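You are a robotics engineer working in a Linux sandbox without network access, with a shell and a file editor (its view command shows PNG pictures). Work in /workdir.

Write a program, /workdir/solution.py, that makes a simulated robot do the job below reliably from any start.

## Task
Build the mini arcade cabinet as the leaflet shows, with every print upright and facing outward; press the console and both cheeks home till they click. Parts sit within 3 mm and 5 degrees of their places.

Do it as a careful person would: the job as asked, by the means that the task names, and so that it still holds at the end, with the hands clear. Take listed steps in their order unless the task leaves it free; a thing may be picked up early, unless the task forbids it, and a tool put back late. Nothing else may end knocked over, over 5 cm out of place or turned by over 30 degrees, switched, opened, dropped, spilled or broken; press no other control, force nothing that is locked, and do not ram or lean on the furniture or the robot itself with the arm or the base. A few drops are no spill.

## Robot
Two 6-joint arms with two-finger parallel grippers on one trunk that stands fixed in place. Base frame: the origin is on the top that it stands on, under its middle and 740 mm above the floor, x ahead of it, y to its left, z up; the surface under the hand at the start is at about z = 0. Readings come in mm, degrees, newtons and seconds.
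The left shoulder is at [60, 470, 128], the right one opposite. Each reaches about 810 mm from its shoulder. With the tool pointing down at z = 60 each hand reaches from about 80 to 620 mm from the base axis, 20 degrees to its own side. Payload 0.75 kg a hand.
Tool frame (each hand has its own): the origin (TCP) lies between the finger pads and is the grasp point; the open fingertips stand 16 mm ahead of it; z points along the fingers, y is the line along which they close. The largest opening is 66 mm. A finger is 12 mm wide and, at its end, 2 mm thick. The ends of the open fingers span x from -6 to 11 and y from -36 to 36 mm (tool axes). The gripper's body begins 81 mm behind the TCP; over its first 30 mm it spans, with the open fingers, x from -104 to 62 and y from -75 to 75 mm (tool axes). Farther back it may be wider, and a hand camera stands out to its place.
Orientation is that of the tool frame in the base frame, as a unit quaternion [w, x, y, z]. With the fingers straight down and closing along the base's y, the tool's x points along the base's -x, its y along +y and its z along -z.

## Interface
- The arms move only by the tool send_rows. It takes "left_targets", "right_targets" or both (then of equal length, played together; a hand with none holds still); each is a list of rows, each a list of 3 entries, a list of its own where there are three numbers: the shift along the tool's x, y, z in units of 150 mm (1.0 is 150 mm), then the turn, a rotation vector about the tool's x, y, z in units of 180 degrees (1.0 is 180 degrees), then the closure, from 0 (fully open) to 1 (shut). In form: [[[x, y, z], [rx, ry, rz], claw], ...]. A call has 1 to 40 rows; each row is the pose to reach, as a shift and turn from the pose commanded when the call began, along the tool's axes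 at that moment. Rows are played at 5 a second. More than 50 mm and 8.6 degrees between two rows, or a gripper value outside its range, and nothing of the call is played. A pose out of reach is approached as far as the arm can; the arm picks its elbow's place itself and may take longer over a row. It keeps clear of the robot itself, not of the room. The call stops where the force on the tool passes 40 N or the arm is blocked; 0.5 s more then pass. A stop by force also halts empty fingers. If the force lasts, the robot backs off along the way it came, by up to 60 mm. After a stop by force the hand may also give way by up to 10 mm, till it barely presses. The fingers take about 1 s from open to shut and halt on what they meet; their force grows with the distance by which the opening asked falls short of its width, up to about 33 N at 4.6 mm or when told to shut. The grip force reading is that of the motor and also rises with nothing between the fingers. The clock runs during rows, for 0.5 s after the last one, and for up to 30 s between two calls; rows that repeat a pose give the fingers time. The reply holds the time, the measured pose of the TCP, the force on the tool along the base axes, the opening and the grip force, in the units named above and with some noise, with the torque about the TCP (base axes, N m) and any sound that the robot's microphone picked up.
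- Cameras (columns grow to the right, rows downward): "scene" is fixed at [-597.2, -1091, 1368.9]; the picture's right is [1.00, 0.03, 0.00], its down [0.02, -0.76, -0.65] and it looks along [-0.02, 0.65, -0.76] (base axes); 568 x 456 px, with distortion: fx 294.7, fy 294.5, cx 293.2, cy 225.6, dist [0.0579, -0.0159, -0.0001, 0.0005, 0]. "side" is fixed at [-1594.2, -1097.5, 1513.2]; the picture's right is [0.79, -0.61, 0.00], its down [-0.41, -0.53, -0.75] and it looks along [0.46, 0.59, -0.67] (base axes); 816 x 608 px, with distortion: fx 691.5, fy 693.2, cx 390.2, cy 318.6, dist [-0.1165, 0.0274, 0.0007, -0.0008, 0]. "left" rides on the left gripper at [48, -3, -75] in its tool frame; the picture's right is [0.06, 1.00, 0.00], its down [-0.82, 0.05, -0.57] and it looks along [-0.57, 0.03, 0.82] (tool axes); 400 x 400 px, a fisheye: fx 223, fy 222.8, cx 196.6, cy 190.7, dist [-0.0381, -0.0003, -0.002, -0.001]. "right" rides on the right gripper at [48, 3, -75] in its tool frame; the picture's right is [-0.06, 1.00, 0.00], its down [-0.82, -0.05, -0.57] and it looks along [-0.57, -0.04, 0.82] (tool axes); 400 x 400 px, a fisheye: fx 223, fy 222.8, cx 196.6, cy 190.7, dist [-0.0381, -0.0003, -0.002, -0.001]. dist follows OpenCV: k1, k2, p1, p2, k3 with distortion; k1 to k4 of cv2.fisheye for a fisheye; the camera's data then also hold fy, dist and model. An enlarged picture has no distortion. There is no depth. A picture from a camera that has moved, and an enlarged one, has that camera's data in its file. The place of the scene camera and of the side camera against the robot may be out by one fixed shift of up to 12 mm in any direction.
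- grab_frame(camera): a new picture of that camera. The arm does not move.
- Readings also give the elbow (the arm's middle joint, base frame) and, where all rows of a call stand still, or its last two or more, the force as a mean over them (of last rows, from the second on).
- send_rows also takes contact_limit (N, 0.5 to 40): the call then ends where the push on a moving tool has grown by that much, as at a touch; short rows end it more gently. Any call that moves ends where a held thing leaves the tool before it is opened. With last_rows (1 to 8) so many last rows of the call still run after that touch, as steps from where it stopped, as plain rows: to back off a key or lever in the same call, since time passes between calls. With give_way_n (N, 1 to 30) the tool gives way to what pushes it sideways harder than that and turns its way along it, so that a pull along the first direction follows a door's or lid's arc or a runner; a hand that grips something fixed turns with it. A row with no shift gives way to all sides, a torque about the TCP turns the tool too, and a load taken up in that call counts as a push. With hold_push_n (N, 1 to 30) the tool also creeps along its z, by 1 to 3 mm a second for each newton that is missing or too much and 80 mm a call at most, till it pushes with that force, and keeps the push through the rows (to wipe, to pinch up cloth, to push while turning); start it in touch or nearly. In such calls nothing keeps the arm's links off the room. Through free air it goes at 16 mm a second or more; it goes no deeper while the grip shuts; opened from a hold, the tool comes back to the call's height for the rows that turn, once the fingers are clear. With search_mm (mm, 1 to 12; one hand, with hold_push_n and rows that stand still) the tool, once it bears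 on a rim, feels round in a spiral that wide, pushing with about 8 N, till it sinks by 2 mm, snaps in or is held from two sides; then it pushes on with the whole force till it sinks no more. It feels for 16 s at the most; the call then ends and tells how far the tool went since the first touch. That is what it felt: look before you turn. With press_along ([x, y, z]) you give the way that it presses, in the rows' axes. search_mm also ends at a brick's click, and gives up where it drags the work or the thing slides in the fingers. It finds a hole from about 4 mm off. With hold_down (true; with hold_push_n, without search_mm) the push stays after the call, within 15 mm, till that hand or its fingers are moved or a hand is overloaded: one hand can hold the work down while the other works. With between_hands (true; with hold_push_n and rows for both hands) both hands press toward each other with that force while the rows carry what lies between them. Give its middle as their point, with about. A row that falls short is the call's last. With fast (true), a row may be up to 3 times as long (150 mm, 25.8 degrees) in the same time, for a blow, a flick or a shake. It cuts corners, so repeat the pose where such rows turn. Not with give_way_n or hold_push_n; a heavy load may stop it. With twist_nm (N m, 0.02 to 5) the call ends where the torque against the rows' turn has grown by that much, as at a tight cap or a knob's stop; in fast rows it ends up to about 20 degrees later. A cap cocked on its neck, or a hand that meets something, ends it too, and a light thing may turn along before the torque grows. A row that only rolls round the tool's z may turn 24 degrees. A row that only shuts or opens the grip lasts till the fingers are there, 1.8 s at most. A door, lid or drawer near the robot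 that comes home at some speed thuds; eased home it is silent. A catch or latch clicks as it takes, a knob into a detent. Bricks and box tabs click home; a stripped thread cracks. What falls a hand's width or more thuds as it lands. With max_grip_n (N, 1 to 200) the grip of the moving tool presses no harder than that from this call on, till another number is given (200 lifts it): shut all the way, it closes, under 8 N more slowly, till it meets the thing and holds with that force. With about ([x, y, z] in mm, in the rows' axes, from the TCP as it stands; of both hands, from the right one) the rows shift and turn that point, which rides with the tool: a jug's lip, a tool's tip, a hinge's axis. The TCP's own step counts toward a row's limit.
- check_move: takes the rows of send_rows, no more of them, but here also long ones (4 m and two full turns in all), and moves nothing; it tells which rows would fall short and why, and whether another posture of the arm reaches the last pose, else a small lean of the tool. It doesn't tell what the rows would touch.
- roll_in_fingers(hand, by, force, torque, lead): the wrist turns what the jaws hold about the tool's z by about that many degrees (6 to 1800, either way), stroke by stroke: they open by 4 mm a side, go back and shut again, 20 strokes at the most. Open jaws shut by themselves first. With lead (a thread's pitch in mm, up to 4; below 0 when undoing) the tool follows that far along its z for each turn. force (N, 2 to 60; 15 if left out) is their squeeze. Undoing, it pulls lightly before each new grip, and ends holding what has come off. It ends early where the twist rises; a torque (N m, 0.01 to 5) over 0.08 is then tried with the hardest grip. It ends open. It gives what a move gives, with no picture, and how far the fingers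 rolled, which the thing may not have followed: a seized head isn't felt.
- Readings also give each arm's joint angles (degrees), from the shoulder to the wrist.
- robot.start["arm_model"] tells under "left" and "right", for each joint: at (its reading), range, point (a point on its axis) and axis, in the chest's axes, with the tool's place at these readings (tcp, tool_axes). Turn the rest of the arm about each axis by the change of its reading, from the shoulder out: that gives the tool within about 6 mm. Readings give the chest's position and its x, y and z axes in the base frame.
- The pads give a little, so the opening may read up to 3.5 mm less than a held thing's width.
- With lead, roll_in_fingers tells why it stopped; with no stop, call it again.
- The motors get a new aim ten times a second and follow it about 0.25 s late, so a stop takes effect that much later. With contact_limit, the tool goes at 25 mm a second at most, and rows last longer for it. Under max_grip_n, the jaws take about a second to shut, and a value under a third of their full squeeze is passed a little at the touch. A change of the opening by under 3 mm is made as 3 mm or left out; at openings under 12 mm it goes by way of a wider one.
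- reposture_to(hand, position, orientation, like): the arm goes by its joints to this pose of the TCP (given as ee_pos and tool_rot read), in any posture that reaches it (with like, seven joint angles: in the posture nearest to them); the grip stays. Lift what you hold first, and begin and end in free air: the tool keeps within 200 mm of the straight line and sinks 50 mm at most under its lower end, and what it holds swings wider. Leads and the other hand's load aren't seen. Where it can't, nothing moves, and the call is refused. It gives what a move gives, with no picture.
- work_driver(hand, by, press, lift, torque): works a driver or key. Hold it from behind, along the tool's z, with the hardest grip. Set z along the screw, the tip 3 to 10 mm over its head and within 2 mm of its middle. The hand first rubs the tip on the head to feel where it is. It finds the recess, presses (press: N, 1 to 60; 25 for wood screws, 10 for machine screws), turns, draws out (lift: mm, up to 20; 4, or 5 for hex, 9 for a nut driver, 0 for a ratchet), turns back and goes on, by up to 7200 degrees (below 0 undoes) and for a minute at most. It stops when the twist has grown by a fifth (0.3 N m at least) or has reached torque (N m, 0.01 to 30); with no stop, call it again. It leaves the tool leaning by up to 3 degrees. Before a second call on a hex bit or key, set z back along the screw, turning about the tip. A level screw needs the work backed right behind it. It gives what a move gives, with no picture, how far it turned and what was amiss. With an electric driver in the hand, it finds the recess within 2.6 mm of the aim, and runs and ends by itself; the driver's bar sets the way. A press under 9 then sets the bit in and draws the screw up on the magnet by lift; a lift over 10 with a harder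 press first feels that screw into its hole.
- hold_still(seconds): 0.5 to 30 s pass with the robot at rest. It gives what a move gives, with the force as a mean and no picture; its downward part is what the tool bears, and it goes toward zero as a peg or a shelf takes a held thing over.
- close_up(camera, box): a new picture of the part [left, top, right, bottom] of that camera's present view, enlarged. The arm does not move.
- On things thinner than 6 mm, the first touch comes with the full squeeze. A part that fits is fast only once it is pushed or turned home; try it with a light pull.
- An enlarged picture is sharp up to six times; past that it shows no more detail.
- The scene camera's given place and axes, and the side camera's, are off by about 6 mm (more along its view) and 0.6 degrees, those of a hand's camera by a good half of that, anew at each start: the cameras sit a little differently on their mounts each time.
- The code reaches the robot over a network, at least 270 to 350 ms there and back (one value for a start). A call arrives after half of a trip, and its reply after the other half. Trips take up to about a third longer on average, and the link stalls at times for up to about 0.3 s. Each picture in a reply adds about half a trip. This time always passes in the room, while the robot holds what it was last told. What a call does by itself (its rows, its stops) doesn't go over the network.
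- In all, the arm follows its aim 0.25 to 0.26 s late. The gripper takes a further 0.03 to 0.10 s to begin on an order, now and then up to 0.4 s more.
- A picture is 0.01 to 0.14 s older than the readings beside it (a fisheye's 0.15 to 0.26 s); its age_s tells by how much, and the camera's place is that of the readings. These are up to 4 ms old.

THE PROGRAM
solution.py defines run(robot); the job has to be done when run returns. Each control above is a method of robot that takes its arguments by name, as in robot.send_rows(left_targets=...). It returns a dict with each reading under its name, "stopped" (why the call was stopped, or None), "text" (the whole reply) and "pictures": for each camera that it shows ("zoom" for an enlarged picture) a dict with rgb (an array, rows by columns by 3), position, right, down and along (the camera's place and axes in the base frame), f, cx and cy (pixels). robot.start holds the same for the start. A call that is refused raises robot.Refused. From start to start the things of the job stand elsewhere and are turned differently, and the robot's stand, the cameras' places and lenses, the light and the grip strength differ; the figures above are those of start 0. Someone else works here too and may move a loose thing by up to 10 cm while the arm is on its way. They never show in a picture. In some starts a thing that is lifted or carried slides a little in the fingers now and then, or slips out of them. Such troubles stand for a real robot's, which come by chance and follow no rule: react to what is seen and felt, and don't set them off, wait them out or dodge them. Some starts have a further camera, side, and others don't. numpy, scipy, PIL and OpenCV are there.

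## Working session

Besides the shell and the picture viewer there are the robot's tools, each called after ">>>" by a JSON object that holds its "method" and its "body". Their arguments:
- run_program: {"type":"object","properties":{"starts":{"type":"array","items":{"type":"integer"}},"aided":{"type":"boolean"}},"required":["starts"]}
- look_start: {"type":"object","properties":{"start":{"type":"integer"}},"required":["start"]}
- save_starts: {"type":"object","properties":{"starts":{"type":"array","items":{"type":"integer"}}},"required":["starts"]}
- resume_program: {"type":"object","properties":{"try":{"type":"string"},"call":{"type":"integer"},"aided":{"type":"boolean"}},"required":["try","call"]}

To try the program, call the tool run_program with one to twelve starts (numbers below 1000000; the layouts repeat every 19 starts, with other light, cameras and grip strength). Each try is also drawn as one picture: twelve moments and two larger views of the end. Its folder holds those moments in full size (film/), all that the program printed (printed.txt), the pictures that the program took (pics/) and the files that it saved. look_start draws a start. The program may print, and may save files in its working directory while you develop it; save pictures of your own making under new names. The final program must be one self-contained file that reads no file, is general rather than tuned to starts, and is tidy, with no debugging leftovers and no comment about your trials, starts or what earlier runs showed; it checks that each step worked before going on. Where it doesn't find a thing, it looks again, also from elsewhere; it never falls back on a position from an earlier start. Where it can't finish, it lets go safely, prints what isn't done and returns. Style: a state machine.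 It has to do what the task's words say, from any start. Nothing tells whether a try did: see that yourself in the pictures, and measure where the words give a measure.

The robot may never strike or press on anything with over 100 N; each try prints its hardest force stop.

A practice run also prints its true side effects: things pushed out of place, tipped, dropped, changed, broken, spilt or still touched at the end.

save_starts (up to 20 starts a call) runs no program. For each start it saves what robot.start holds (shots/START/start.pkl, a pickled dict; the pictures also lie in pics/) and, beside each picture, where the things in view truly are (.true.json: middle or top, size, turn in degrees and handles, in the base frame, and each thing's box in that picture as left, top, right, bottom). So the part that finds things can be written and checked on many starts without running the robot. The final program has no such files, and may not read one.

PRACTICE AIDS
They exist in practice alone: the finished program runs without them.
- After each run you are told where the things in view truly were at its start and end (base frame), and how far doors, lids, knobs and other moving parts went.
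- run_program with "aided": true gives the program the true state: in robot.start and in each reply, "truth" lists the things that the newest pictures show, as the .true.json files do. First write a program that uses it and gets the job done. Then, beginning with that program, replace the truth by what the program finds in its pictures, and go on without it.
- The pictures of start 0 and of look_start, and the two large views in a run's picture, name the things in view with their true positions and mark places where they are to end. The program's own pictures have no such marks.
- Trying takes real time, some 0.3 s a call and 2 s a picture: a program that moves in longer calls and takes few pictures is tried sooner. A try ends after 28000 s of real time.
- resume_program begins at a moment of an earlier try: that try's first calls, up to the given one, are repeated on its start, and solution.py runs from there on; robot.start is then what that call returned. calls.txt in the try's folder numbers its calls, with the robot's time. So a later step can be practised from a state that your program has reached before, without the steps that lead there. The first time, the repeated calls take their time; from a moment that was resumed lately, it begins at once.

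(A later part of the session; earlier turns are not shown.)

View /workdir/runs/012_start3/film.png

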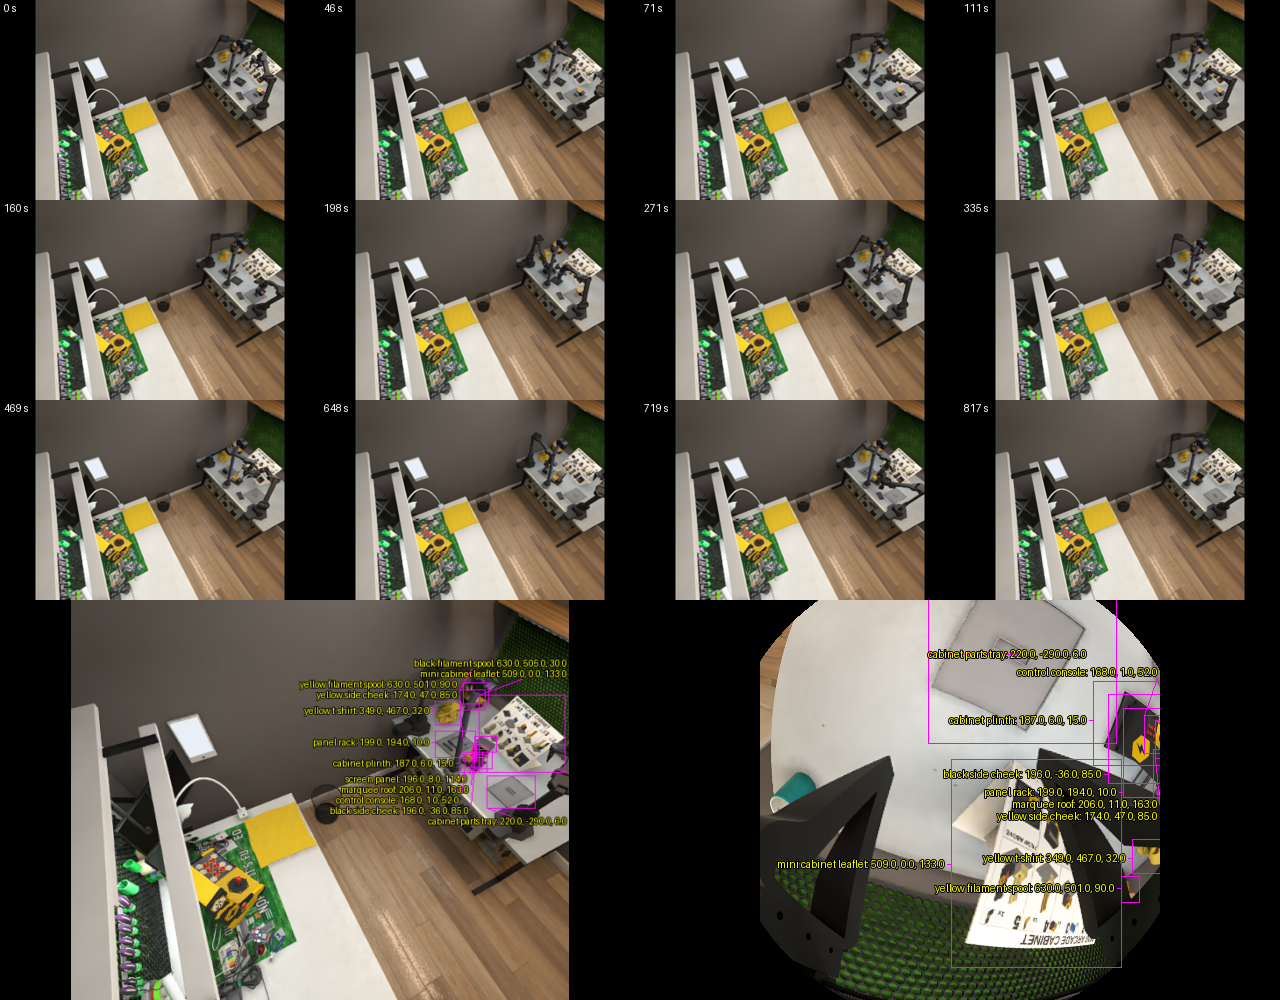

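```bash
cd /workdir && ls runs/012_start3 && grep -v "steer\|settle\|option\|view\|way" runs/012_start3/log.txt | cut -c1-190
```

```text
calls.txt
film
film.png
log.txt
pics
printed.txt
rec.pkl
solution.py
STATE survey 0 0.0
  recognise plinth [(1.79, 211, -25), (1.68, 211, -25), (1.37, 218, -28), (1.32, 207, -9)]
  identify plinth [0.87, 0.74, 0.74, 0.87]
  pic 0 l plinth:0.87(0.6,0.6)
found plinth [233.6 -25.9   0.0] -159.2
  recognise rack [(1.19, 217, 194)]
  identify rack [0.87, 0.36]
  pic 1 l yellow:0.79(124.0,179.8) black:0.83(123.4,179.3) service:0.94(56.5,179.4) screen:0.84(142.6,179.6) rack:0.39(5.7,178.0)
found rack [214.1 194.5  -0.1] -85.2
  pic 2 l finger-1:0.99(3.0,0.4) finger1:0.77(3.2,0.3)
  pic 3 l plinth:0.91(2.6,0.2)
  pic 4 l plinth:0.88(0.8,0.1)
  pic 5 l plinth:0.83(1.8,0.5)
  pic 6 l leaflet:0.72(125.3,7.0)
found leaflet [514.8  -0.2   0.0] -96.6
  pic 7 l plinth:0.83(1.1,0.3)
  pic 8 r finger-1:0.77(4.8,0.3) finger1:0.96(5.8,0.4)
  pic 9 r plinth:0.86(17.5,3.5)
  pic 10 r plinth:0.90(0.2,0.3)
  pic 11 r plinth:0.81(1.4,0.6)
  pic 12 r plinth:0.85(0.9,0.3)
  recognise battery [(1.38, 231, -289), (1.38, 231, -289), (1.21, 231, -288), (1.21, 231, -288)]
  identify battery [0.94, 0.95, 0.95, 0.94, 0.95, 0.95, 0.95, 0.95, 0.94, 0.94, 0.95, 0.95]
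  pic 13 r battery:0.95(6.6,178.0)
found battery [ 234.0 -286.6    5.5] -88.0
  recognise console [(1.29, 302, -284), (1.08, 302, -284), (1.01, 52, -181), (0.99, 36, -234)]
  identify console [0.97, 0.21, 0.97, 0.22]
  pic 14 r console:0.97(2.7,179.3)
found console [ 301.5 -283.4    5.5] -87.9
  recognise roof [(1.8, 54, -212), (1.68, 56, -213), (1.68, 54, -212), (1.6, 54, -211)]
  identify roof [0.98, 0.57, 0.54, 0.68, 0.98, 0.56, 0.98, 0.6]
  pic 15 r roof:0.98(2.1,179.6)
found roof [  55.8 -211.5    1.7] -108.3
  recognise tray [(1.27, 229, -287), (1.24, 229, -287)]
  identify tray [0.77, 0.66, 0.66, 0.84]
  pic 16 r tray:0.84(7.6,0.7)
found tray [ 233.9 -280.9   -0.1] -87.8
STATE find 0 96.7
  identify plinth [0.8, 0.65]
  pic 17 r plinth:0.80(1.1,180.0)
site [195.0   5.0] -76.0 [15.0 15.0 15.0 15.0 14.3 13.7 14.5 14.8] 24.9
STATE grasp 0 100.6
  pic 18 r plinth:0.90(1.1,0.3)
  pic 19 r plinth:0.86(0.3,0.2)
gripped plinth 21.4 33.0 [-0.6  0.3 -0.9  0.1 -0.0  0.1]
STATE carry_over 0 116.7
  pic 20 r plinth:0.80(0.5,0.6)
lifted [-1.0 -0.2  0.7 -0.3  0.5 -0.1]
  pic 21 r plinth:0.83(0.1,0.1)
STATE seat 0 124.4
STATE release 0 138.3
STATE check 0 146.1
  pic 22 r plinth:0.88(0.5,0.3)
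STATE find 1 146.1
  identify battery [0.91, 0.91]
  pic 23 r battery:0.91(1.6,179.6)
STATE grasp 1 151.3
  pic 24 r battery:0.79(2.6,0.9)
  pic 25 r battery:0.78(1.3,2.2)
gripped battery 14.8 32.7 [-0.5  0.2 -1.9 -0.1  0.1  0.1]
STATE carry_over 1 170.2
  pic 26 r battery:0.54(1.4,0.9)
lifted [-1.5  0.0  1.1  0.3  0.6  0.1]
STATE align 1 177.8
  pic 27 r plinth:0.87(0.5,0.4) battery:0.74(0.2,0.3)
  off [ 0.7 -0.4 49.7 -0.4 -0.5 -0.2] [-1.4  0.1  1.2  0.4  0.4  0.2]
  pic 28 l plinth:0.82(0.3,0.2) battery:0.80(2.8,1.5)
  off [ 0.8 -0.1 17.1  1.1 -0.5 -0.1] [-1.1  0.5  1.6  1.4 -0.1 -0.0]
  pic 29 l plinth:0.88(0.4,0.1) battery:0.89(2.1,0.8)
  off [ 0.7  0.2 10.3 -0.1 -0.2 -0.1] [-0.5  0.7  1.2  1.4 -0.2 -0.2]
STATE enter 1 188.4
  pic 30 l plinth:0.86(0.2,0.1) battery:0.80(0.7,0.8)
  off [ 0.5  0.5 -7.0 -0.5  0.3 -0.3] [-0.7  0.6  0.6  0.9 -0.1 -0.2]
STATE seat 1 207.4
STATE release 1 212.3
STATE check 1 220.0
  pic 31 l plinth:0.80(0.7,0.3) battery:0.95(0.8,0.1)
  off [ 0.5 -0.2 -7.3 -0.1  0.1  0.1] [ 0.5 -0.2 -0.0 -0.1  0.1  0.1]
  pic 32 r plinth:0.91(0.6,0.6) battery:0.96(0.7,0.9)
  off [ 0.3 -0.4 -7.2 -0.3  0.2  0.2] [ 0.3 -0.4  0.1 -0.3  0.2  0.2]
placed battery [ 0.3 -0.4  0.1 -0.3  0.2  0.2] [ 0.3 -0.4  0.1 -0.3  0.2  0.2] [95.3 95.9]
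STATE find 2 222.1
  identify console [0.96, 0.22]
  pic 33 r console:0.96(2.9,179.9)
STATE grasp 2 232.1
  pic 34 r console:0.86(1.0,0.3)
  pic 35 r console:0.89(0.4,0.3)
gripped console 43.3 32.2 [ 0.2  0.1 -1.0  0.4  0.3  0.2]
STATE carry_over 2 254.7
  pic 36 r console:0.83(0.2,0.4)
lifted [ 0.6  0.2  1.0  0.6 -0.5 -0.3]
STATE align 2 262.9
  pic 37 r plinth:0.87(0.6,0.5) console:0.59(0.5,0.3)
  off [ 1.5  1.5 52.7  0.0 -0.5 -0.2] [ 0.8  0.3  1.2  0.6 -0.7 -0.3]
  pic 38 l plinth:0.81(1.2,0.6) console:0.81(1.0,0.4)
  off [ 1.1  0.5 19.0  0.6  0.4  0.1] [ 0.4  0.5  1.4  1.0 -0.6 -0.5]
  pic 39 l plinth:0.81(0.2,0.2) console:0.75(0.7,0.2)
  off [-0.7 -0.3 10.2  0.3 -0.3 -0.0] [ 0.2  0.5  1.3  0.9 -0.6 -0.4]
STATE enter 2 271.2
  pic 40 l plinth:0.78(0.6,0.2) console:0.79(0.8,0.1)
  off [ 0.0  0.4 -5.6  0.6  0.2  0.2] [ 0.4  0.6  0.9  0.9 -0.6 -0.3]
STATE seat 2 288.0
   press 3 [176.3   0.2  44.0] [-142.5  109.0    1.4] [ 0.4  1.7 14.7] [-0.5  4.6  5.6  3.0 -4.5 -5.5]
   press 6 [176.3   0.3  43.9] [-142.5  108.9    1.6] [ 1.5  3.3 17.9] [-0.1  8.0  7.1  1.8 -3.8 -3.8]
   !! 299.1 ['heard: snap']
   press 9 [176.1  -0.0  43.1] [-142.7  108.7    1.9] [ 0.9  2.8 22.1] [ 0.6 11.8  6.4 -0.6 -0.8 -0.7]
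STATE release 2 300.6
STATE check 2 307.9
  pic 41 l plinth:0.80(1.2,0.4) console:0.83(1.2,0.3)
  off [-0.4  0.4 -9.4  0.1  0.2  0.2] [-0.4  0.4  0.9  0.1  0.2  0.2]
  pic 42 r plinth:0.82(0.4,0.2) console:0.76(2.4,0.8)
  off [ 0.2  0.3 -9.4  0.2  0.1  0.2] [0.2 0.3 0.9 0.2 0.1 0.2]
placed console [0.2 0.3 0.9 0.2 0.1 0.2] [0.2 0.3 0.9 0.2 0.1 0.2] [83.1 75.7]
STATE find 3 309.9
  identify yellow cheek [0.88, 0.25]
  pic 43 l yellow:0.88(6.6,179.8)
STATE grasp 3 318.2
  pic 44 l yellow:0.88(1.5,0.4)
  pic 45 l yellow:0.84(0.6,0.3)
gripped yellow cheek 9.0 33.0 [-0.6  1.0  0.6  0.4 -0.0 -0.3]
STATE carry_over 3 341.4
  pic 46 l yellow:0.71(0.5,0.3)
lifted [ 0.2  0.5 -0.8  0.1 -0.1 -0.0]
STATE align 3 350.6
  pic 47 l plinth:0.85(1.2,0.1) yellow:0.75(0.4,0.1)
  off [ 0.5  0.6 52.1 -0.0  0.0 -0.3] [-0.0  0.5 -0.6  0.1  0.0  0.0]
  pic 48 r plinth:0.79(1.2,0.5) yellow:0.93(2.0,0.8)
  off [-0.5 -1.2 16.5 -0.2  0.6  0.4] [-0.9  0.0  0.2 -0.1  0.5  0.2]
  pic 49 r plinth:0.50(0.6,0.3) yellow:0.91(0.3,0.3)
  off [-0.4 -1.0  9.7 -0.1  0.5  0.5] [-1.1  0.0  0.1 -0.1  0.6  0.3]
STATE enter 3 359.2
  pic 50 r plinth:0.48(0.3,0.3) yellow:0.89(0.4,0.5)
  off [ 0.7  0.5 -4.4 -0.0 -0.5 -0.1] [-1.0  0.2  0.0 -0.1  0.6  0.0]
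STATE seat 3 385.7
   press 3 [193.1  49.6 116.4] [-23.3 178.3  -2.7] [ 0.9 -2.2 11.4] [-1.6 -0.1  4.1  1.9 -1.2  0.7]
   press 6 [193.0  49.6 116.4] [-23.3 178.2  -2.7] [-0.1  1.2 12.0] [-0.9  2.9  6.1  1.5 -0.6  1.6]
   !! 396.8 ['heard: snap']
   press 9 [192.9  49.6 115.9] [-23.3 178.1  -2.5] [ 0.3 -2.7 15.0] [-0.2  4.8  8.9  0.9 -0.8  2.5]
STATE release 3 398.0
STATE check 3 405.5
  pic 51 r plinth:0.63(0.1,0.3) yellow:0.88(1.0,0.6)
  off [ 0.1  0.1 -9.5  0.2 -0.1 -0.2] [ 0.1  0.1  0.8  0.2 -0.1 -0.2]
  pic 52 l plinth:0.84(0.9,0.1) yellow:0.96(0.7,0.4)
  off [ 0.2  0.1 -9.5  0.1 -0.0 -0.0] [ 0.2  0.1  0.8  0.1 -0.0 -0.0]
placed yellow cheek [ 0.2  0.1  0.8  0.1 -0.0 -0.0] [ 0.2  0.1  0.8  0.1 -0.0 -0.0] [88.1 95.6]
STATE find 4 407.6
  identify black cheek [0.92, 0.29]
  pic 53 l black:0.92(5.5,178.7)
STATE grasp 4 417.6
  pic 54 l black:0.88(1.2,0.6)
  pic 55 l black:0.83(1.6,0.5)
gripped black cheek 9.0 33.4 [-0.5  0.2 -1.6  0.2  0.1 -0.6]
STATE carry_over 4 443.1
  pic 56 l black:0.81(1.3,0.3)
lifted [ 0.5  0.1  0.4 -0.4 -0.2  0.0]
STATE align 4 450.8
  pic 57 l plinth:0.83(0.5,0.6) black:0.93(0.5,0.3)
  off [-0.6  0.1 53.8  0.2  0.2  0.1] [ 0.0  0.2  0.5 -0.3  0.1  0.1]
  pic 58 r plinth:0.58(2.5,1.8) black:0.74(1.0,0.4)
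  off [-0.6  2.4 14.6  0.6  0.3  0.1] [ 0.3  1.0  1.4  0.1 -0.1  0.2]
  pic 59 r plinth:0.65(0.6,0.8) black:0.77(0.2,0.4)
  off [ 0.4  0.5 11.4  0.2 -0.1  0.1] [ 0.4  1.1  1.5  0.2 -0.1  0.3]
STATE enter 4 459.1
  pic 60 r plinth:0.64(0.5,0.4) black:0.89(0.8,0.7)
  off [ 0.9  1.1 -5.2  0.2 -0.7 -0.2] [ 0.9  1.3  1.7  0.2 -0.4 -0.2]
STATE seat 4 475.9
   press 3 [213.5 -32.2 115.3] [-23.4 178.4  -0.8] [ 2.3 -2.5  2.0] [-6.7 -8.8 -2.6 -2.4  2.5 -4.5]
   press 6 [213.3 -32.2 115.2] [-23.4 178.3  -0.8] [ 3.9 -7.3  6.0] [-6.1 -5.1 -1.0 -2.9  3.1 -3.9]
   press 9 [213.0 -32.3 115.0] [-23.4 178.3  -0.8] [0.4 1.1 5.8] [-5.7 -1.7  0.9 -2.2  3.5 -3.5]
   press 12 [212.9 -32.2 115.0] [-23.3 178.2  -0.7] [ 3.0 -6.9 11.4] [-5.2  2.2  2.4 -2.7  4.1 -3.0]
   press 15 [212.9 -32.1 114.9] [-23.5 178.2  -0.6] [ 1.1  1.0 10.1] [-5.2  4.8  5.9 -2.1  2.6 -1.8]
   !! 489.8 ['heard: snap']
   press 18 [213.5 -32.3 113.9] [-23.5 178.3  -0.4] [ 0.3  3.1 13.1] [-6.1  5.7 10.5 -0.5  1.4 -2.7]
STATE release 4 491.5
STATE check 4 499.2
  pic 61 r plinth:0.59(2.1,0.6) black:0.92(1.2,1.1)
  off [ 0.6  1.3 -9.0  0.2 -0.4 -0.0] [ 0.6  1.3  1.3  0.2 -0.4 -0.0]
  pic 62 l plinth:0.82(0.6,0.5) black:0.95(1.5,0.4)
  off [-0.1  0.7 -9.3  0.3 -0.1  0.1] [-0.1  0.7  1.0  0.3 -0.1  0.1]
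placed black cheek [-0.1  0.7  1.0  0.3 -0.1  0.1] [-0.1  0.7  1.0  0.3 -0.1  0.1] [91.6 94.7]
STATE find 5 501.6
  identify service panel [0.94, 0.88]
  pic 63 l service:0.94(2.1,179.3)
STATE grasp 5 509.6
  pic 64 l service:0.90(1.5,0.6)
  pic 65 l service:0.83(1.5,0.5)
gripped service panel 2.7 33.3 [-0.4  0.2 -1.5 -0.6 -0.2 -0.3]
STATE carry_over 5 534.4
  pic 66 l service:0.55(5.4,4.3)
lifted [ 0.4  1.0  1.6  0.6 -0.2  0.1]
STATE align 5 546.2
  pic 67 l yellow:0.77(0.6,0.1) black:0.94(0.4,0.2) service:0.77(1.3,0.6)
  off [-0.5 -2.8 54.5 -0.8 -0.5 -0.6] [ 0.4 -0.1  2.1 -0.0 -0.3  0.0]
  pic 68 r yellow:0.71(1.1,1.1) black:0.80(1.6,0.6) service:0.88(1.7,0.7)
  off [-0.5  2.4 12.3  0.4  1.2 -0.2] [ 0.3  0.6  2.8  0.4 -0.3 -0.1]
  pic 69 r yellow:0.91(0.2,0.2) black:0.90(0.7,0.3) service:0.89(0.9,0.6)
  off [ 0.2  1.0 12.2  0.3  0.1  0.1] [ 0.6  0.6  2.6  0.4 -0.3  0.0]
STATE enter 5 555.2
  pic 70 r yellow:0.91(0.4,0.4) black:0.89(0.5,0.1) service:0.90(0.5,0.2)
  off [-0.0  0.2 -6.8  0.2 -0.1 -0.1] [ 0.3  0.5  2.9  0.3 -0.2 -0.1]
STATE seat 5 574.2
STATE release 5 620.9
STATE check 5 628.6
  pic 71 r yellow:0.89(0.7,0.4) black:0.88(0.9,0.4) service:0.90(1.4,0.7)
  off [  -0.7   -0.1 -140.1   -0.2   -0.2    0.3] [-0.7 -0.1 -0.1 -0.2 -0.2  0.3]
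  pic 72 l yellow:0.83(0.2,0.3) black:0.83(0.7,0.3) service:0.94(0.5,0.3)
  off [  -1.0   -0.3 -140.3   -0.2    0.0   -0.0] [-1.0 -0.3 -0.3 -0.2  0.0 -0.0]
placed service panel [-1.0 -0.3 -0.3 -0.2  0.0 -0.0] [-1.0 -0.3 -0.2 -0.1 -0.0 -0.0] [90.0 94.4]
STATE find 6 630.6
  identify screen panel [0.86, 0.82]
  pic 73 l screen:0.86(3.8,178.8)
STATE grasp 6 640.7
  pic 74 l screen:0.74(0.9,0.5)
  pic 75 l screen:0.68(1.9,1.1)
gripped screen panel 2.7 33.0 [ 0.6  0.5 -0.7  0.3 -0.4  0.0]
STATE carry_over 6 661.2
  pic 76 l screen:0.78(1.5,0.9)
lifted [-0.9 -1.1  1.4 -0.8  0.3 -0.2]
STATE align 6 669.3
  pic 77 l yellow:0.80(1.0,0.8) black:0.89(0.4,0.2) screen:0.72(0.9,1.3)
  off [ 0.3  4.1 46.2  0.8  0.5  0.8] [-0.5 -0.4  1.8 -0.1 -0.7  0.2]
  pic 78 r yellow:0.90(0.8,1.1) black:0.69(0.6,0.6) screen:0.76(6.0,0.8)
  off [ 2.1 -2.2 14.1 -0.2 -0.7 -0.7] [ 1.3 -0.2 -3.2 -0.0 -1.2 -0.4]
  pic 79 r yellow:0.92(0.1,0.6) black:0.80(0.5,0.2) screen:0.79(0.2,0.2)
  off [-0.7  0.4 13.7 -0.3 -0.2  0.0] [ 1.3 -0.3 -3.2 -0.1 -1.3 -0.4]
STATE enter 6 682.0
  pic 80 r yellow:0.92(0.8,0.2) black:0.80(0.3,0.1) screen:0.70(0.4,0.1)
  off [-0.1 -0.4 -6.4 -0.4  0.6  0.0] [ 1.3 -0.2 -3.0 -0.1 -1.2 -0.5]
STATE seat 6 695.6
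STATE release 6 721.3
STATE check 6 728.2
  pic 81 r yellow:0.93(0.9,0.5) black:0.77(0.8,0.3) screen:0.82(1.9,0.5)
  off [ -0.5   1.1 -89.7   0.5   0.2  -0.0] [-0.5  1.1 -0.7  0.5  0.2 -0.0]
  pic 82 l yellow:0.71(0.6,0.1) black:0.80(0.5,0.4) screen:0.94(1.5,0.6)
  off [ -0.2   0.5 -89.4   0.3   0.1  -0.1] [-0.2  0.5 -0.4  0.3  0.1 -0.1]
placed screen panel [-0.2  0.5 -0.4  0.3  0.1 -0.1] [-0.3  0.5 -0.3  0.4  0.0 -0.2] [81.6 93.7]
STATE find 7 730.2
  identify roof [0.95, 0.66]
  pic 83 r roof:0.95(2.1,179.8)
STATE grasp 7 740.6
  pic 84 r roof:0.99(1.1,0.4)
  pic 85 r roof:0.99(0.3,0.2)
gripped roof 58.1 32.7 [-0.6  0.1 -0.6 -0.3 -0.2  0.2]
STATE carry_over 7 759.8
  pic 86 r roof:0.94(0.6,0.3)
lifted [-0.6 -0.0  0.1 -0.1  0.3 -0.2]
STATE align 7 768.4
  pic 87 r yellow:0.00(0.0,0.0) black:0.00(0.0,0.0) roof:0.89(0.0,0.1)
  off [ 1.4  0.4 51.5 -0.2 -0.2  0.2] [-0.6 -0.0  0.0 -0.1  0.3 -0.1]
  pic 88 l yellow:0.81(0.9,0.1) black:0.85(0.7,0.2) roof:0.69(1.1,0.7)
  off [-0.7  0.9 13.3 -0.8 -0.7 -0.2] [-1.1  0.0  0.1 -0.5  0.2 -0.4]
  pic 89 l yellow:0.76(1.0,0.1) black:0.81(0.4,0.5) roof:0.68(0.6,0.3)
  off [-0.5  0.5 12.2 -0.5 -0.1 -0.3] [-1.1  0.1  0.1 -0.5  0.2 -0.5]
STATE enter 7 776.3
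  pic 90 l yellow:0.91(0.3,0.2) black:0.99(0.1,0.1) roof:0.83(0.5,0.2)
  off [-0.2 -0.0 -7.4 -0.2  0.3  0.2] [-1.2  0.0  0.3 -0.4  0.2 -0.3]
STATE seat 7 795.2
STATE release 7 800.1
STATE check 7 806.9
  pic 91 l yellow:0.92(0.4,0.2) black:0.99(0.6,0.3) roof:0.87(0.7,0.6)
  off [ 0.2 -0.1 -8.8 -0.4  0.1  0.2] [ 0.2 -0.1  0.2 -0.4  0.1  0.2]
  pic 92 r yellow:0.93(0.6,0.3) black:0.59(0.1,0.0) roof:0.90(0.2,0.4)
  off [ 0.2 -0.2 -8.8 -0.4  0.1  0.2] [ 0.2 -0.2  0.2 -0.4  0.1  0.2]
placed roof [ 0.2 -0.2  0.2 -0.4  0.1  0.2] [ 0.0 -0.2  0.3 -0.4 -0.0  0.2] [86.6 89.7]
STATE finish 8 809.0
cpu 42.6
```

```bash
cd /workdir && awk '/STATE grasp 0/,/STATE recover/' runs/012_start1/log.txt | head -60 | cut -c1-170
```

```text
STATE grasp 0 100.8
  way left 7 [10.0 10.0] [-73.0  42.7  60.2  -0.2  80.0 -55.4]
  pic 18 l plinth:0.87(0.9,0.3)
  pic 19 l plinth:0.89(0.6,0.2)
   settle [ 0.9 -0.8 -1.0] [-0.3 -0.3 -0.2] [-0.2 -1.0 -0.3  0.1 -0.2 -0.0]
   steer [-0.7 -0.3 16.5  0.1  0.2  0.1] [ 1.2 -1.0  2.6]
   steer [-0.7 -0.3 12.0  0.1  0.2  0.1] [ 0.0 -1.9  2.9]
   steer [-0.7 -0.3  6.8  0.1  0.2  0.1] [ 1.3 -1.1  3.1]
   steer [-0.5 -0.5  3.5  0.1  0.2  0.1] [-0.1 -2.0  3.0]
   steer [-1.1  0.3  1.5  0.1  0.2  0.1] [-0.5 -2.4  2.4]
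   steer [-0.9  0.1  1.1  0.0  0.2  0.1] [-0.1 -1.3  2.2]
   steer [-1.3  0.6 -0.9  0.2  0.3  0.1] [-1.7  3.4  4.2]
gripped plinth 21.3 32.2 [-0.9  0.2 -0.9  0.1 -0.3 -0.0]
STATE carry_over 0 122.2
  pic 20 l plinth:0.88(0.5,0.3)
lifted [ 1.3 -0.3  0.8 -0.3 -0.7  0.0]
  pic 21 l plinth:0.86(0.0,0.1)
STATE seat 0 129.2
   steer [ 1.7 -0.8 16.9 -0.0 -0.7 -0.5] [  3.4 -10.9  -5.6]
   steer [ 0.8 -0.2 12.8  0.1 -0.9 -0.4] [ 3.1 -9.3 -5.4]
   steer [ 0.1 -0.2  9.8  0.0 -1.1 -0.4] [ 3.2 -7.7 -4.8]
   steer [-3.2 -0.3  9.0 -0.0 -0.7 -0.4] [-1.9  4.3 -7.7]
   steer [-0.6  0.0 12.6  0.1 -0.9 -0.4] [-2.9  8.1 -5.6]
   steer [ 1.1  0.5 14.3  0.1 -1.2 -0.4] [-3.7 10.0 -5.7]
   steer [ 3.7  0.6 14.3  0.1 -1.2 -0.4] [-0.1 -2.6 -3.9]
   steer [ 1.7  0.4 13.6  0.1 -0.9 -0.4] [ 1.7 -5.6 -4.8]
   steer [-0.5 -0.4 11.6 -0.0 -0.5 -0.4] [ 2.1 -7.9 -4.0]
   steer [-2.3 -2.0 11.3  0.0 -0.4 -0.5] [-0.6  0.3 -5.6]
   steer [-2.2 -1.1 11.7 -0.1 -0.4 -0.5] [-3.3  7.7 -6.6]
   steer [-0.3 -0.6 13.7  0.1 -0.8 -0.4] [-3.7  9.7 -6.1]
   steer [-0.2  3.5 13.8  0.1 -0.8 -0.4] [-1.8  5.0 -5.2]
   steer [ 0.3  2.0 13.8  0.1 -0.8 -0.4] [-1.8  5.6 -5.0]
   steer [ 0.7  0.8 13.8  0.1 -0.8 -0.4] [-0.3  0.6 -5.1]
   steer [-1.0 -1.2 14.5  0.0 -0.9 -0.4] [-3.4 10.8 -6.4]
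   steer [ 0.2 -0.8 14.2  0.1 -0.6 -0.4] [-3.8 10.8 -5.5]
   steer [ 0.6 -0.7 14.5  0.1 -0.6 -0.4] [-3.8 11.2 -6.8]
   steer [ 5.2 -0.6 13.6  0.1 -0.4 -0.5] [ 2.4 -4.0 -4.0]
   steer [ 0.4 -1.0  8.2 -0.1  0.1 -0.5] [ 2.1 -9.2 -4.7]
   steer [ 0.2 -0.9  8.1 -0.1  0.1 -0.5] [ 3.0 -8.4 -5.6]
   steer [-2.5 -0.1  8.0 -0.1  0.1 -0.5] [-1.3  3.6 -7.7]
   steer [-0.7  0.3  9.4  0.0 -0.2 -0.5] [-2.3  7.3 -7.0]
   steer [-0.5  0.4  9.6  0.0 -0.2 -0.5] [-2.5  7.2 -7.0]
TROUBLE the plinth sticks 10 mm above its seat
STATE recover 0 156.0
```

```bash
cd /workdir && for r in 012_start7 012_start2; do echo == $r; grep -B22 "TROUBLE" runs/$r/log.txt | cut -c1-150; done
```

```text
== 012_start7
STATE enter 1 183.6
   steer [ 1.3 -0.6 13.5 -0.1  0.1 -0.1] [ 2.4  4.2 -2.9]
   steer [ 1.3 -0.6 13.8  0.1  0.1 -0.1] [-1.0 -3.6 -3.3]
   steer [ 1.1 -0.7 14.1  0.1  0.1 -0.1] [ 0.4 -1.7 -3.0]
   steer [-0.5 -0.8 14.3  0.1  0.3 -0.1] [-0.6  0.0 -1.8]
   steer [-0.8 -0.7 14.4  0.1  0.3 -0.1] [-0.6 -3.6 -0.9]
   steer [-1.0 -0.5 14.6  0.2  0.3 -0.1] [-0.4 -2.0 -1.7]
   steer [ 1.2 -0.2 15.2  0.1  0.4 -0.1] [-2.1 -5.2 -1.3]
   steer [ 1.0 -0.1 15.3  0.1  0.4 -0.1] [-1.4 -5.0 -1.3]
   steer [-1.1  0.8 17.4  0.3  0.7 -0.1] [-2.2 -6.6 -1.2]
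   steer [-2.5 -1.0 17.5  0.5  0.7 -0.0] [0.3 0.0 0.9]
   steer [-2.3 -1.2 17.2  0.3  0.7 -0.0] [2.0 6.2 1.5]
   steer [ 0.4  0.1 15.7  0.3  0.6 -0.1] [ 1.8  7.6 -0.6]
   steer [ 1.8  3.6 13.1  0.2  0.3 -0.1] [ 2.2  8.7 -1.0]
   steer [ 1.1  1.5 12.4  0.2  0.3 -0.1] [ 2.5  8.7 -0.5]
   steer [ 0.5  0.2 12.6  0.2  0.3 -0.1] [ 1.6  4.0 -2.1]
   steer [-2.1 -2.0 12.7  0.2  0.3 -0.1] [ 1.9  7.1 -0.4]
   steer [-1.1 -2.3 10.9  0.1  0.1 -0.1] [ 2.7  9.3 -0.4]
   steer [ 1.8 -1.7 11.0  0.0  0.2 -0.1] [ 0.1 -0.7 -2.2]
   steer [ 0.5  1.1 13.6  0.4  0.6 -0.1] [-3.0 -7.2 -0.9]
  pic 30 l plinth:0.76(0.7,0.4) battery:0.80(2.3,1.1)
  off [ 1.2  0.5 12.8  0.1  0.5  0.5] [ 2.6 -0.7 -2.2 -1.3 -1.0  0.5]
TROUBLE the battery stands on the rim of its seat
--
   settle [ 1.1 -0.3  2.9] [ 0.2  0.2 -0.0] [-0.1 -1.1 -0.4  0.3 -0.1 -0.2]
  pic 43 l plinth:0.77(0.2,0.2) console:0.76(0.2,0.2)
  off [-0.6 -0.9  9.3  0.1 -0.2  0.1] [-0.0  0.4 -3.6  0.6 -0.0 -0.0]
STATE enter 2 294.2
   steer [ 0.1 -0.5  8.0  0.1 -0.2  0.1] [ 1.7  9.0 -0.2]
   steer [-0.4 -0.2  7.5  0.2  0.1  0.2] [1.7 5.8 0.4]
   steer [-0.5 -0.2  7.5  0.2  0.1  0.2] [ 1.2  6.2 -0.3]
   steer [-0.7  0.2  6.3  0.2  0.3  0.2] [1.2 6.5 1.2]
   steer [-0.6  0.6  5.6  0.3  0.3  0.2] [1.1 6.1 0.6]
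   steer [-0.3  0.6  5.0  0.3  0.4  0.2] [1.7 5.0 0.7]
   steer [ 0.9 -0.1  2.5  0.2  0.3  0.2] [2.4 7.5 0.1]
   steer [ 1.1 -0.0  2.4  0.2  0.2  0.2] [0.7 1.8 0.2]
   steer [0.2 0.4 2.3 0.3 0.4 0.2] [0.7 1.5 0.7]
   steer [-0.1  0.6  2.3  0.4  0.5  0.2] [-0.3  0.1  0.7]
   steer [-1.4  0.4  1.6  0.3  0.6  0.2] [0.7 4.8 1.6]
   steer [ 0.5 -0.5 -0.4  0.2  0.3  0.1] [2.2 6.3 1.2]
   steer [ 0.8 -0.0 -0.5  0.4  0.5  0.2] [ 1.2  3.3 -0.1]
   steer [ 0.6  0.1 -0.5  0.4  0.5  0.2] [1.0 0.8 1.6]
   steer [ 0.3  0.2 -0.6  0.4  0.6  0.2] [ 0.4 -2.9 -0.1]
   steer [-1.0  0.8 -0.5  0.5  0.9  0.2] [-0.2  0.1  1.2]
  pic 44 l plinth:0.75(0.4,0.1) console:0.80(0.5,0.0)
  off [-0.8  0.8 -0.7  0.5  0.8  0.2] [ 0.0  0.5 -3.8  0.6 -0.0 -0.0]
TROUBLE the console stands on the rim of its seat
--
   settle [ 0.3 -0.4  6.4] [-0.7 -0.0  0.2] [ 0.0 -1.6  0.0  0.2 -0.2 -0.1]
   settle [ 0.5 -0.2  4.0] [-0.5 -0.0  0.2] [ 0.1 -1.8  0.2  0.2 -0.2 -0.1]
   settle [ 0.6 -1.0  2.9] [-0.5 -0.0  0.2] [ 0.1 -1.8  0.2  0.2 -0.3 -0.1]
  pic 67 r plinth:0.69(0.7,0.8) black:0.87(2.9,0.9)
  off [ 0.9 -2.1  9.7 -0.5 -0.3  0.2] [ -1.3 -11.7 -27.3  -4.7   0.5  -0.3]
STATE enter 4 521.9
   steer [-0.7 -0.2 10.0 -0.5 -0.2  0.4] [  3.0 -15.7   2.7]
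   steer [ 0.2  0.3  8.9 -0.4 -0.3  0.3] [  3.1 -15.9   3.4]
   steer [-1.0  0.6  6.8 -0.5 -0.2  0.3] [  3.4 -16.5   2.1]
   steer [-0.9  0.7  7.1 -0.5 -0.2  0.3] [ 1.5 -7.6 -0.4]
   steer [ 0.5  1.1  7.2 -0.4 -0.4  0.3] [ 1.9 -9.9  2.1]
   steer [ 1.1  1.0  6.6 -0.4 -0.5  0.3] [  3.2 -14.3   4.2]
   steer [-0.6  0.2  5.7 -0.4 -0.5  0.3] [  3.1 -13.8   3.0]
   steer [-0.7  0.1  5.7 -0.4 -0.5  0.3] [  3.2 -12.6   1.9]
   steer [-0.7  0.1  6.0 -0.4 -0.5  0.3] [ 1.3 -3.5 -1.8]
   steer [ 1.8 -0.3  5.3 -0.4 -0.5  0.4] [  2.1 -13.8   2.8]
   steer [-0.1 -0.5  1.3 -0.4 -0.1  0.4] [  4.0 -18.2   2.7]
   steer [-1.0 -0.5  1.5 -0.5 -0.2  0.4] [  2.9 -15.8   2.9]
   steer [-0.7 -0.6  1.7 -0.5 -0.3  0.3] [ 1.9 -6.7  0.1]
   steer [ 0.1 -0.2  2.0 -0.4 -0.4  0.3] [ 0.7 -5.4  0.0]
  pic 68 r plinth:0.66(0.4,0.4) black:0.88(1.1,0.3)
  off [ 1.1 -0.8  2.2 -0.6 -0.8  0.5] [ -0.5 -12.3 -27.1  -4.9   0.2  -0.2]
TROUBLE the black cheek stands on the rim of its seat
== 012_start2
   steer [-1.9 -0.4 14.0 -0.1  0.2  0.4] [ 0.2  2.3 -2.4]
   steer [-1.1 -0.1 12.7 -0.2  0.1  0.4] [ 5.4 16.0 -0.6]
   steer [ 1.5 -0.1 12.9 -0.3  0.2  0.4] [ 1.5  3.3 -3.2]
   steer [ 0.9  0.5 14.8 -0.0  0.3  0.3] [-1.8 -4.5 -3.4]
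   steer [ 0.7  0.6 15.3 -0.0  0.4  0.3] [-1.7 -3.6 -4.5]
   steer [-1.0 -1.4 16.1 -0.0  0.4  0.3] [-2.0 -5.8 -4.1]
   steer [-0.8 -0.8 16.4 -0.1  0.5  0.4] [-2.1 -5.1 -3.8]
   steer [-0.8 -0.3 16.9  0.1  0.5  0.4] [-1.7 -5.3 -4.6]
   steer [-0.7  3.9 17.1  0.1  0.5  0.4] [ 3.4 11.7  0.1]
   steer [ 1.5  2.0 11.7 -0.2  0.1  0.3] [ 5.7 16.2  0.2]
   steer [ 0.5  0.8 11.8 -0.1  0.2  0.4] [ 3.1  9.9 -3.1]
   steer [-1.9 -1.8 11.0 -0.3  0.0  0.4] [ 4.8 16.8 -0.3]
   steer [-1.4 -2.0 11.4 -0.2  0.1  0.4] [ 5.7 16.9 -0.2]
   steer [ 0.3 -0.7 11.0 -0.2  0.1  0.3] [ 5.3 16.0  0.0]
   steer [ 4.5 -0.1 12.8 -0.0  0.2  0.4] [-0.9 -4.9 -3.7]
   steer [ 1.1  1.8 20.5  0.3  0.9  0.3] [ -2.7 -11.0  -3.3]
   steer [ 0.8  1.7 20.7  0.3  0.9  0.3] [-3.3 -8.1 -1.4]
   steer [-2.1  0.2 20.1  0.2  0.9  0.4] [2.9 9.4 2.8]
   steer [-0.6 -1.0 16.4  0.2  0.6  0.4] [ 3.9 11.7  0.8]
   steer [-0.5 -1.1 16.4  0.2  0.6  0.4] [ 4.1 11.3  1.2]
  pic 30 l plinth:0.80(0.3,0.1) battery:0.75(1.7,1.0)
  off [-0.3 -1.6 16.2 -0.2  0.5  0.6] [-0.1 -0.5  0.3 -0.2  0.4  0.8]
TROUBLE the battery stands on the rim of its seat
--
  pic 42 l plinth:0.82(1.2,0.5) console:0.81(0.5,0.8)
  off [-0.5  1.4 17.0 -0.4 -0.6 -0.2] [-0.9  0.3  0.4  0.3 -0.4 -0.4]
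   settle [-1.3 -0.9 -5.0] [ 0.7 -0.2  0.2] [-0.0 -0.5 -0.8  0.0  0.3 -0.2]
   settle [-1.3  0.8  4.1] [ 0.6 -0.1  0.0] [ 0.1 -1.2 -0.5  0.1 -0.1 -0.0]
   settle [-0.8  0.9  4.1] [ 0.7 -0.2 -0.3] [ 0.2 -1.7 -0.3  0.0 -0.2  0.3]
   settle [-0.0 -0.5  0.5] [-0.1 -0.1  0.2] [ 0.2 -1.8 -0.3 -0.0 -0.2  0.1]
  pic 43 l plinth:0.79(0.1,0.2) console:0.74(1.4,0.1)
  off [-1.1 -0.5 12.0 -0.1  0.1 -0.2] [-1.2  0.2  0.7  0.3 -0.4 -0.4]
STATE enter 2 342.9
   steer [-1.7 -1.5 10.6  0.1  0.3 -0.2] [ 3.7 13.9 -0.8]
   steer [-0.6 -2.3  9.3  0.1  0.1 -0.2] [ 4.1 14.4 -1.0]
   steer [-0.6 -1.8  9.3  0.1  0.3 -0.2] [ 2.8 11.3 -0.2]
   steer [-0.4 -0.1  9.3  0.3  0.4 -0.2] [ 3.0 12.2 -0.2]
   steer [-0.3  0.7  8.5  0.3  0.6 -0.3] [ 2.8 12.0  0.0]
   steer [-0.3  0.6  7.9  0.3  0.6 -0.3] [ 2.6 11.5 -0.3]
   steer [-0.5  0.6  7.6  0.2  0.7 -0.3] [ 2.4 10.8  0.6]
   steer [ 0.7 -0.6  3.0  0.3  0.3 -0.2] [ 3.8 13.8  0.1]
   steer [ 2.0 -0.6  3.1  0.3  0.3 -0.2] [ 1.6  3.6 -2.9]
   steer [ 1.9 -0.6  3.4  0.2  0.3 -0.2] [-0.8 -3.7 -3.3]
   steer [-0.7  1.3  6.4  0.5  0.9 -0.3] [-2.1 -9.5 -2.0]
  pic 44 l plinth:0.79(0.3,0.2) console:0.72(0.9,0.1)
  off [-0.3  1.6  6.1  0.5  0.9 -0.3] [-0.8  0.4  0.4  0.3 -0.3 -0.4]
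TROUBLE the console stands on the rim of its seat
```

```bash
cd /workdir && sed -n 100,106p runs/012_start7/calls.txt | cut -c1-300; grep -v "steer\|settle\|option\|view\|way\|press" runs/012_start7/log.txt | awk '/STATE find 0/,0' | grep "gripped\|lifted\|off\|STATE [gr]\|TROUBLE\|placed\|surprise\|!!" | cut -c1-150
```

```text
100 163.0 s close_up
101 172.0 s send_rows
102 173.3 s send_rows
103 173.6 s close_up
104 175.4 s send_rows
105 179.6 s send_rows
106 179.9 s close_up
STATE grasp 0 100.1
gripped plinth 21.3 32.9 [-0.4  0.2 -0.6  0.3 -0.2 -0.0]
lifted [-0.4  0.2 -0.3  0.5  0.5  0.0]
STATE release 0 130.3
STATE grasp 1 143.4
gripped battery 14.8 33.4 [-0.1  0.2 -1.2 -0.3  0.1 -0.3]
lifted [ 0.1 -0.1  1.0 -0.6  0.4  0.0]
  off [-0.7 -3.2 47.5  0.3 -0.3  0.2] [ 1.2  0.0 -1.2 -0.1  0.5  0.0]
  off [ 3.4  0.0 17.1 -0.7 -1.7 -0.1] [ 1.9 -0.4 -1.4 -1.0 -0.9 -0.0]
  off [ 1.3 -0.1 13.1  0.1  0.1 -0.1] [ 2.1 -0.5 -1.4 -1.0 -0.9  0.0]
  off [ 1.2  0.5 12.8  0.1  0.5  0.5] [ 2.6 -0.7 -2.2 -1.3 -1.0  0.5]
TROUBLE the battery stands on the rim of its seat
STATE recover 1 203.7
  off [-0.2  1.4 22.8  0.7  1.6  0.3] [ 1.4 -0.4 -1.8 -0.7  0.2  0.4]
  off [-0.3 -0.4 25.7  0.0 -0.0 -0.0] [ 3.1 -0.7 -1.8 -1.2 -0.8  0.6]
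  off [ 0.6 -0.7 11.9 -0.1 -0.4  0.1] [ 3.3 -0.8 -2.2 -1.3 -1.0  0.7]
  off [ 1.8 -1.8 -5.1  0.4 -0.1  0.6] [ 3.0 -0.7 -2.2 -0.8 -1.1  0.7]
STATE release 1 228.9
  off [ 0.1 -0.0 -7.2  0.2  0.0  0.3] [ 0.1 -0.0  0.1  0.2  0.0  0.3]
  off [-0.1 -0.0 -7.2 -0.0  0.2  0.0] [-0.1 -0.0  0.1 -0.0  0.2  0.0]
placed battery [-0.1 -0.0  0.1 -0.0  0.2  0.0] [-0.1 -0.0  0.1 -0.0  0.2  0.0] [71.9 98.7]
STATE grasp 2 249.2
gripped console 43.3 32.6 [-0.2 -0.1  0.0  0.1 -0.1 -0.4]
lifted [-0.0  0.1 -0.3  0.1  0.2  0.2]
  off [ 1.3  0.4 51.5  0.4  0.9 -0.3] [-0.3  0.3 -3.5  0.5  0.8 -0.0]
  off [ 1.4  0.1 18.7  0.1 -1.1  0.1] [ 0.0  0.4 -3.7  0.6 -0.1 -0.1]
  off [-0.6 -0.9  9.3  0.1 -0.2  0.1] [-0.0  0.4 -3.6  0.6 -0.0 -0.0]
  off [-0.8  0.8 -0.7  0.5  0.8  0.2] [ 0.0  0.5 -3.8  0.6 -0.0 -0.0]
TROUBLE the console stands on the rim of its seat
STATE recover 2 311.2
  off [ 1.3  0.9 21.6  1.5 -0.7 -0.2] [ 2.5  1.2 -2.1  1.9 -1.3 -0.4]
  off [-2.2 -1.0 18.5 -1.3  1.3  0.6] [ 0.3  0.1 -3.9  0.1 -0.1  0.1]
  off [ 0.2  0.2 10.7  0.1 -0.4  0.1] [ 0.1  0.2 -4.1  0.1 -0.2  0.1]
  off [ 0.2 -0.0 -5.6  0.2 -0.1  0.1] [ 0.4  0.1 -4.1 -0.0 -0.4  0.3]
   !! 350.5 ['heard: snap']
STATE release 2 351.7
  off [  0.1  -0.2 -10.4  -0.0   0.0   0.0] [ 0.1 -0.2 -0.1 -0.0  0.0  0.0]
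  off [  0.2   0.0 -10.1  -0.0   0.2   0.0] [ 0.2  0.0  0.2 -0.0  0.2  0.0]
placed console [ 0.2  0.0  0.2 -0.0  0.2  0.0] [ 0.2  0.0  0.2 -0.0  0.2  0.0] [88.9 92.6]
STATE grasp 3 370.9
gripped yellow cheek 9.1 33.1 [-0.4  0.3 -0.3  0.3 -0.0  0.1]
lifted [ 0.6  0.6  0.5  0.3 -0.3 -0.2]
  off [-1.2 -1.6 51.2 -0.5  0.2 -0.2] [-0.2 -1.8 -0.9 -0.6  0.1 -0.1]
  off [-1.4 -1.1 14.0 -0.8  0.6  0.0] [-0.7 -3.2 -2.7 -1.4  0.4  0.1]
  off [ 0.4  1.1  9.5 -0.0  0.1  0.0] [-0.5 -3.0 -2.7 -1.5  0.3  0.0]
  off [ 0.8  0.2 -6.1  0.1 -0.0 -0.1] [-1.0 -2.7 -3.1 -1.4  0.5 -0.3]
   !! 454.4 ['heard: snap']
STATE release 3 455.7
  off [ 0.1  0.1 -9.7 -0.0  0.1 -0.1] [ 0.1  0.1  0.6 -0.0  0.1 -0.1]
  off [ 0.2  0.1 -9.8  0.0  0.0  0.2] [0.2 0.1 0.5 0.0 0.0 0.2]
placed yellow cheek [0.2 0.1 0.5 0.0 0.0 0.2] [0.2 0.1 0.5 0.0 0.0 0.2] [90.8 94.4]
STATE grasp 4 474.1
gripped black cheek 9.1 33.0 [ 0.0 -0.1  0.5  0.3  0.2  0.4]
lifted [-0.5  6.6 -0.1  1.8  0.4 -0.0]
  off [-1.9  0.7 54.8  0.9 -0.4  0.4] [-0.2  6.3  0.3  2.7  0.2  0.1]
   surprise black cheek [ -2.8 -16.9 -27.5  -6.8   1.2  -0.9]
  off [-0.4 -3.7 -3.8 -6.5  0.6  0.2] [ -3.1 -10.1 -27.9  -4.2   1.2  -0.8]
  off [ 0.9 -2.1  9.7 -0.5 -0.3  0.2] [ -1.3 -11.7 -27.3  -4.7   0.5  -0.3]
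  off [ 1.1 -0.8  2.2 -0.6 -0.8  0.5] [ -0.5 -12.3 -27.1  -4.9   0.2  -0.2]
TROUBLE the black cheek stands on the rim of its seat
STATE recover 4 536.8
  off [ 0.8 -0.7 27.3 -0.6 -1.1  0.3] [ -0.3 -11.8 -27.7  -4.9   0.1  -0.2]
  off [-0.1  2.4 18.9  0.3 -0.1  0.4] [  0.0 -12.1 -27.2  -5.0  -0.0  -0.2]
  off [-1.0 -0.4 10.5  0.7  0.4 -0.0] [ -0.3 -12.2 -27.8  -4.9   0.1  -0.1]
  off [ 0.9 -0.5 -4.4  0.4  0.3  0.1] [  0.2 -12.9 -26.7  -5.1  -0.0   0.1]
   !! 569.5 ['heard: snap']
STATE release 4 570.9
  off [ 0.1 -0.4 -9.4  0.2 -0.1  0.1] [ 0.1 -0.4  0.9  0.2 -0.1  0.1]
  off [-0.2 -0.1 -9.5  0.2 -0.0  0.0] [-0.2 -0.1  0.8  0.2 -0.0  0.0]
placed black cheek [-0.2 -0.1  0.8  0.2 -0.0  0.0] [-0.2 -0.1  0.8  0.2 -0.0  0.0] [87.5 94.9]
STATE grasp 5 590.1
gripped service panel 2.8 32.8 [-0.1 -0.9 -0.5  0.2 -0.2 -0.1]
lifted [ 0.4 -0.4  0.5 -0.2 -0.2 -0.0]
  off [-1.4 -1.1 28.6  0.1  1.3  0.2] [-3.2  0.1 -0.6  0.1  0.7  0.1]
  off [-0.1  0.9  9.6  0.4  1.2 -0.5] [-3.3  0.4 -5.0  0.3  1.5 -0.3]
  off [ 0.6 -0.1 10.5  0.2 -0.2  0.0] [-3.3  0.4 -5.3  0.3  1.5 -0.1]
  off [-0.3  0.1 -6.1 -0.1 -0.2  0.4] [-3.5  0.2 -5.5  0.2  1.6 -0.2]
STATE release 5 690.2
  off [  -0.8   -1.1 -140.2   -0.5    0.1   -0.2] [-0.8 -1.1 -0.2 -0.5  0.1 -0.2]
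  off [  -0.8   -1.1 -140.1   -0.5    0.2   -0.4] [-0.8 -1.1 -0.1 -0.5  0.2 -0.4]
placed service panel [-0.8 -1.1 -0.1 -0.5  0.2 -0.4] [-0.9 -1.0  0.0 -0.4  0.2 -0.2] [97.7 91.4]
STATE grasp 6 708.4
gripped screen panel 2.8 33.2 [-1.0  0.5 -0.4 -0.3  0.0  0.2]
lifted [-1.8 -0.4  0.8 -0.3  0.6  0.4]
  off [ 2.9 -1.4 51.1 -0.1  0.5 -0.2] [-1.0 -0.6  1.1 -0.4  0.6  0.2]
  off [-1.8  1.2 10.2  0.2 -0.2 -0.2] [ 1.0 -0.2 -0.5 -0.2 -0.3 -0.2]
  off [-0.7  0.4 12.3  0.2  0.2 -0.3] [ 0.8 -0.3 -0.6 -0.3 -0.3 -0.2]
  off [ 0.4 -0.1 -6.2  0.2  0.9 -0.4] [ 1.7 -0.2 -0.6 -0.2 -0.5 -0.3]
STATE release 6 780.6
  off [ -0.5   0.4 -89.4   0.2   0.1  -0.0] [-0.5  0.4 -0.4  0.2  0.1 -0.0]
  off [ -0.3   0.0 -89.1   0.2   0.0  -0.1] [-0.3  0.0 -0.1  0.2  0.0 -0.1]
placed screen panel [-0.3  0.0 -0.1  0.2  0.0 -0.1] [-0.3  0.1 -0.1  0.2  0.1  0.0] [92.5 91.7]
STATE grasp 7 798.8
gripped roof 58.2 32.4 [ 0.1  0.7 -0.4  0.1 -0.2  0.0]
lifted [ 0.3  0.0 -0.2  0.1  0.4 -0.2]
  off [-0.7 -1.7 41.6 -0.5  0.2  0.1] [ 1.0  0.0 -5.7 -0.1  1.5 -0.1]
  off [-0.7 -0.3 12.4 -0.7 -0.4 -0.3] [ 0.5 -0.0 -5.8 -0.4  1.4 -0.4]
  off [ 0.8  0.5 11.2  0.0 -0.2 -0.5] [ 0.5  0.0 -6.2 -0.4  1.3 -0.4]
  off [ 0.2  0.1 -5.1  0.5  0.2 -0.3] [ 0.4 -0.1 -6.2 -0.1  1.5 -0.1]
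STATE release 7 852.9
  off [ 0.1 -0.1 -8.7 -0.5 -0.0 -0.2] [ 0.1 -0.1  0.3 -0.5 -0.0 -0.2]
  off [ 0.2 -0.1 -8.7 -0.4 -0.0 -0.1] [ 0.2 -0.1  0.3 -0.4 -0.0 -0.1]
placed roof [ 0.2 -0.1  0.3 -0.4 -0.0 -0.1] [ 0.2 -0.2  0.3 -0.4 -0.0  0.0] [87.3 89.4]
```

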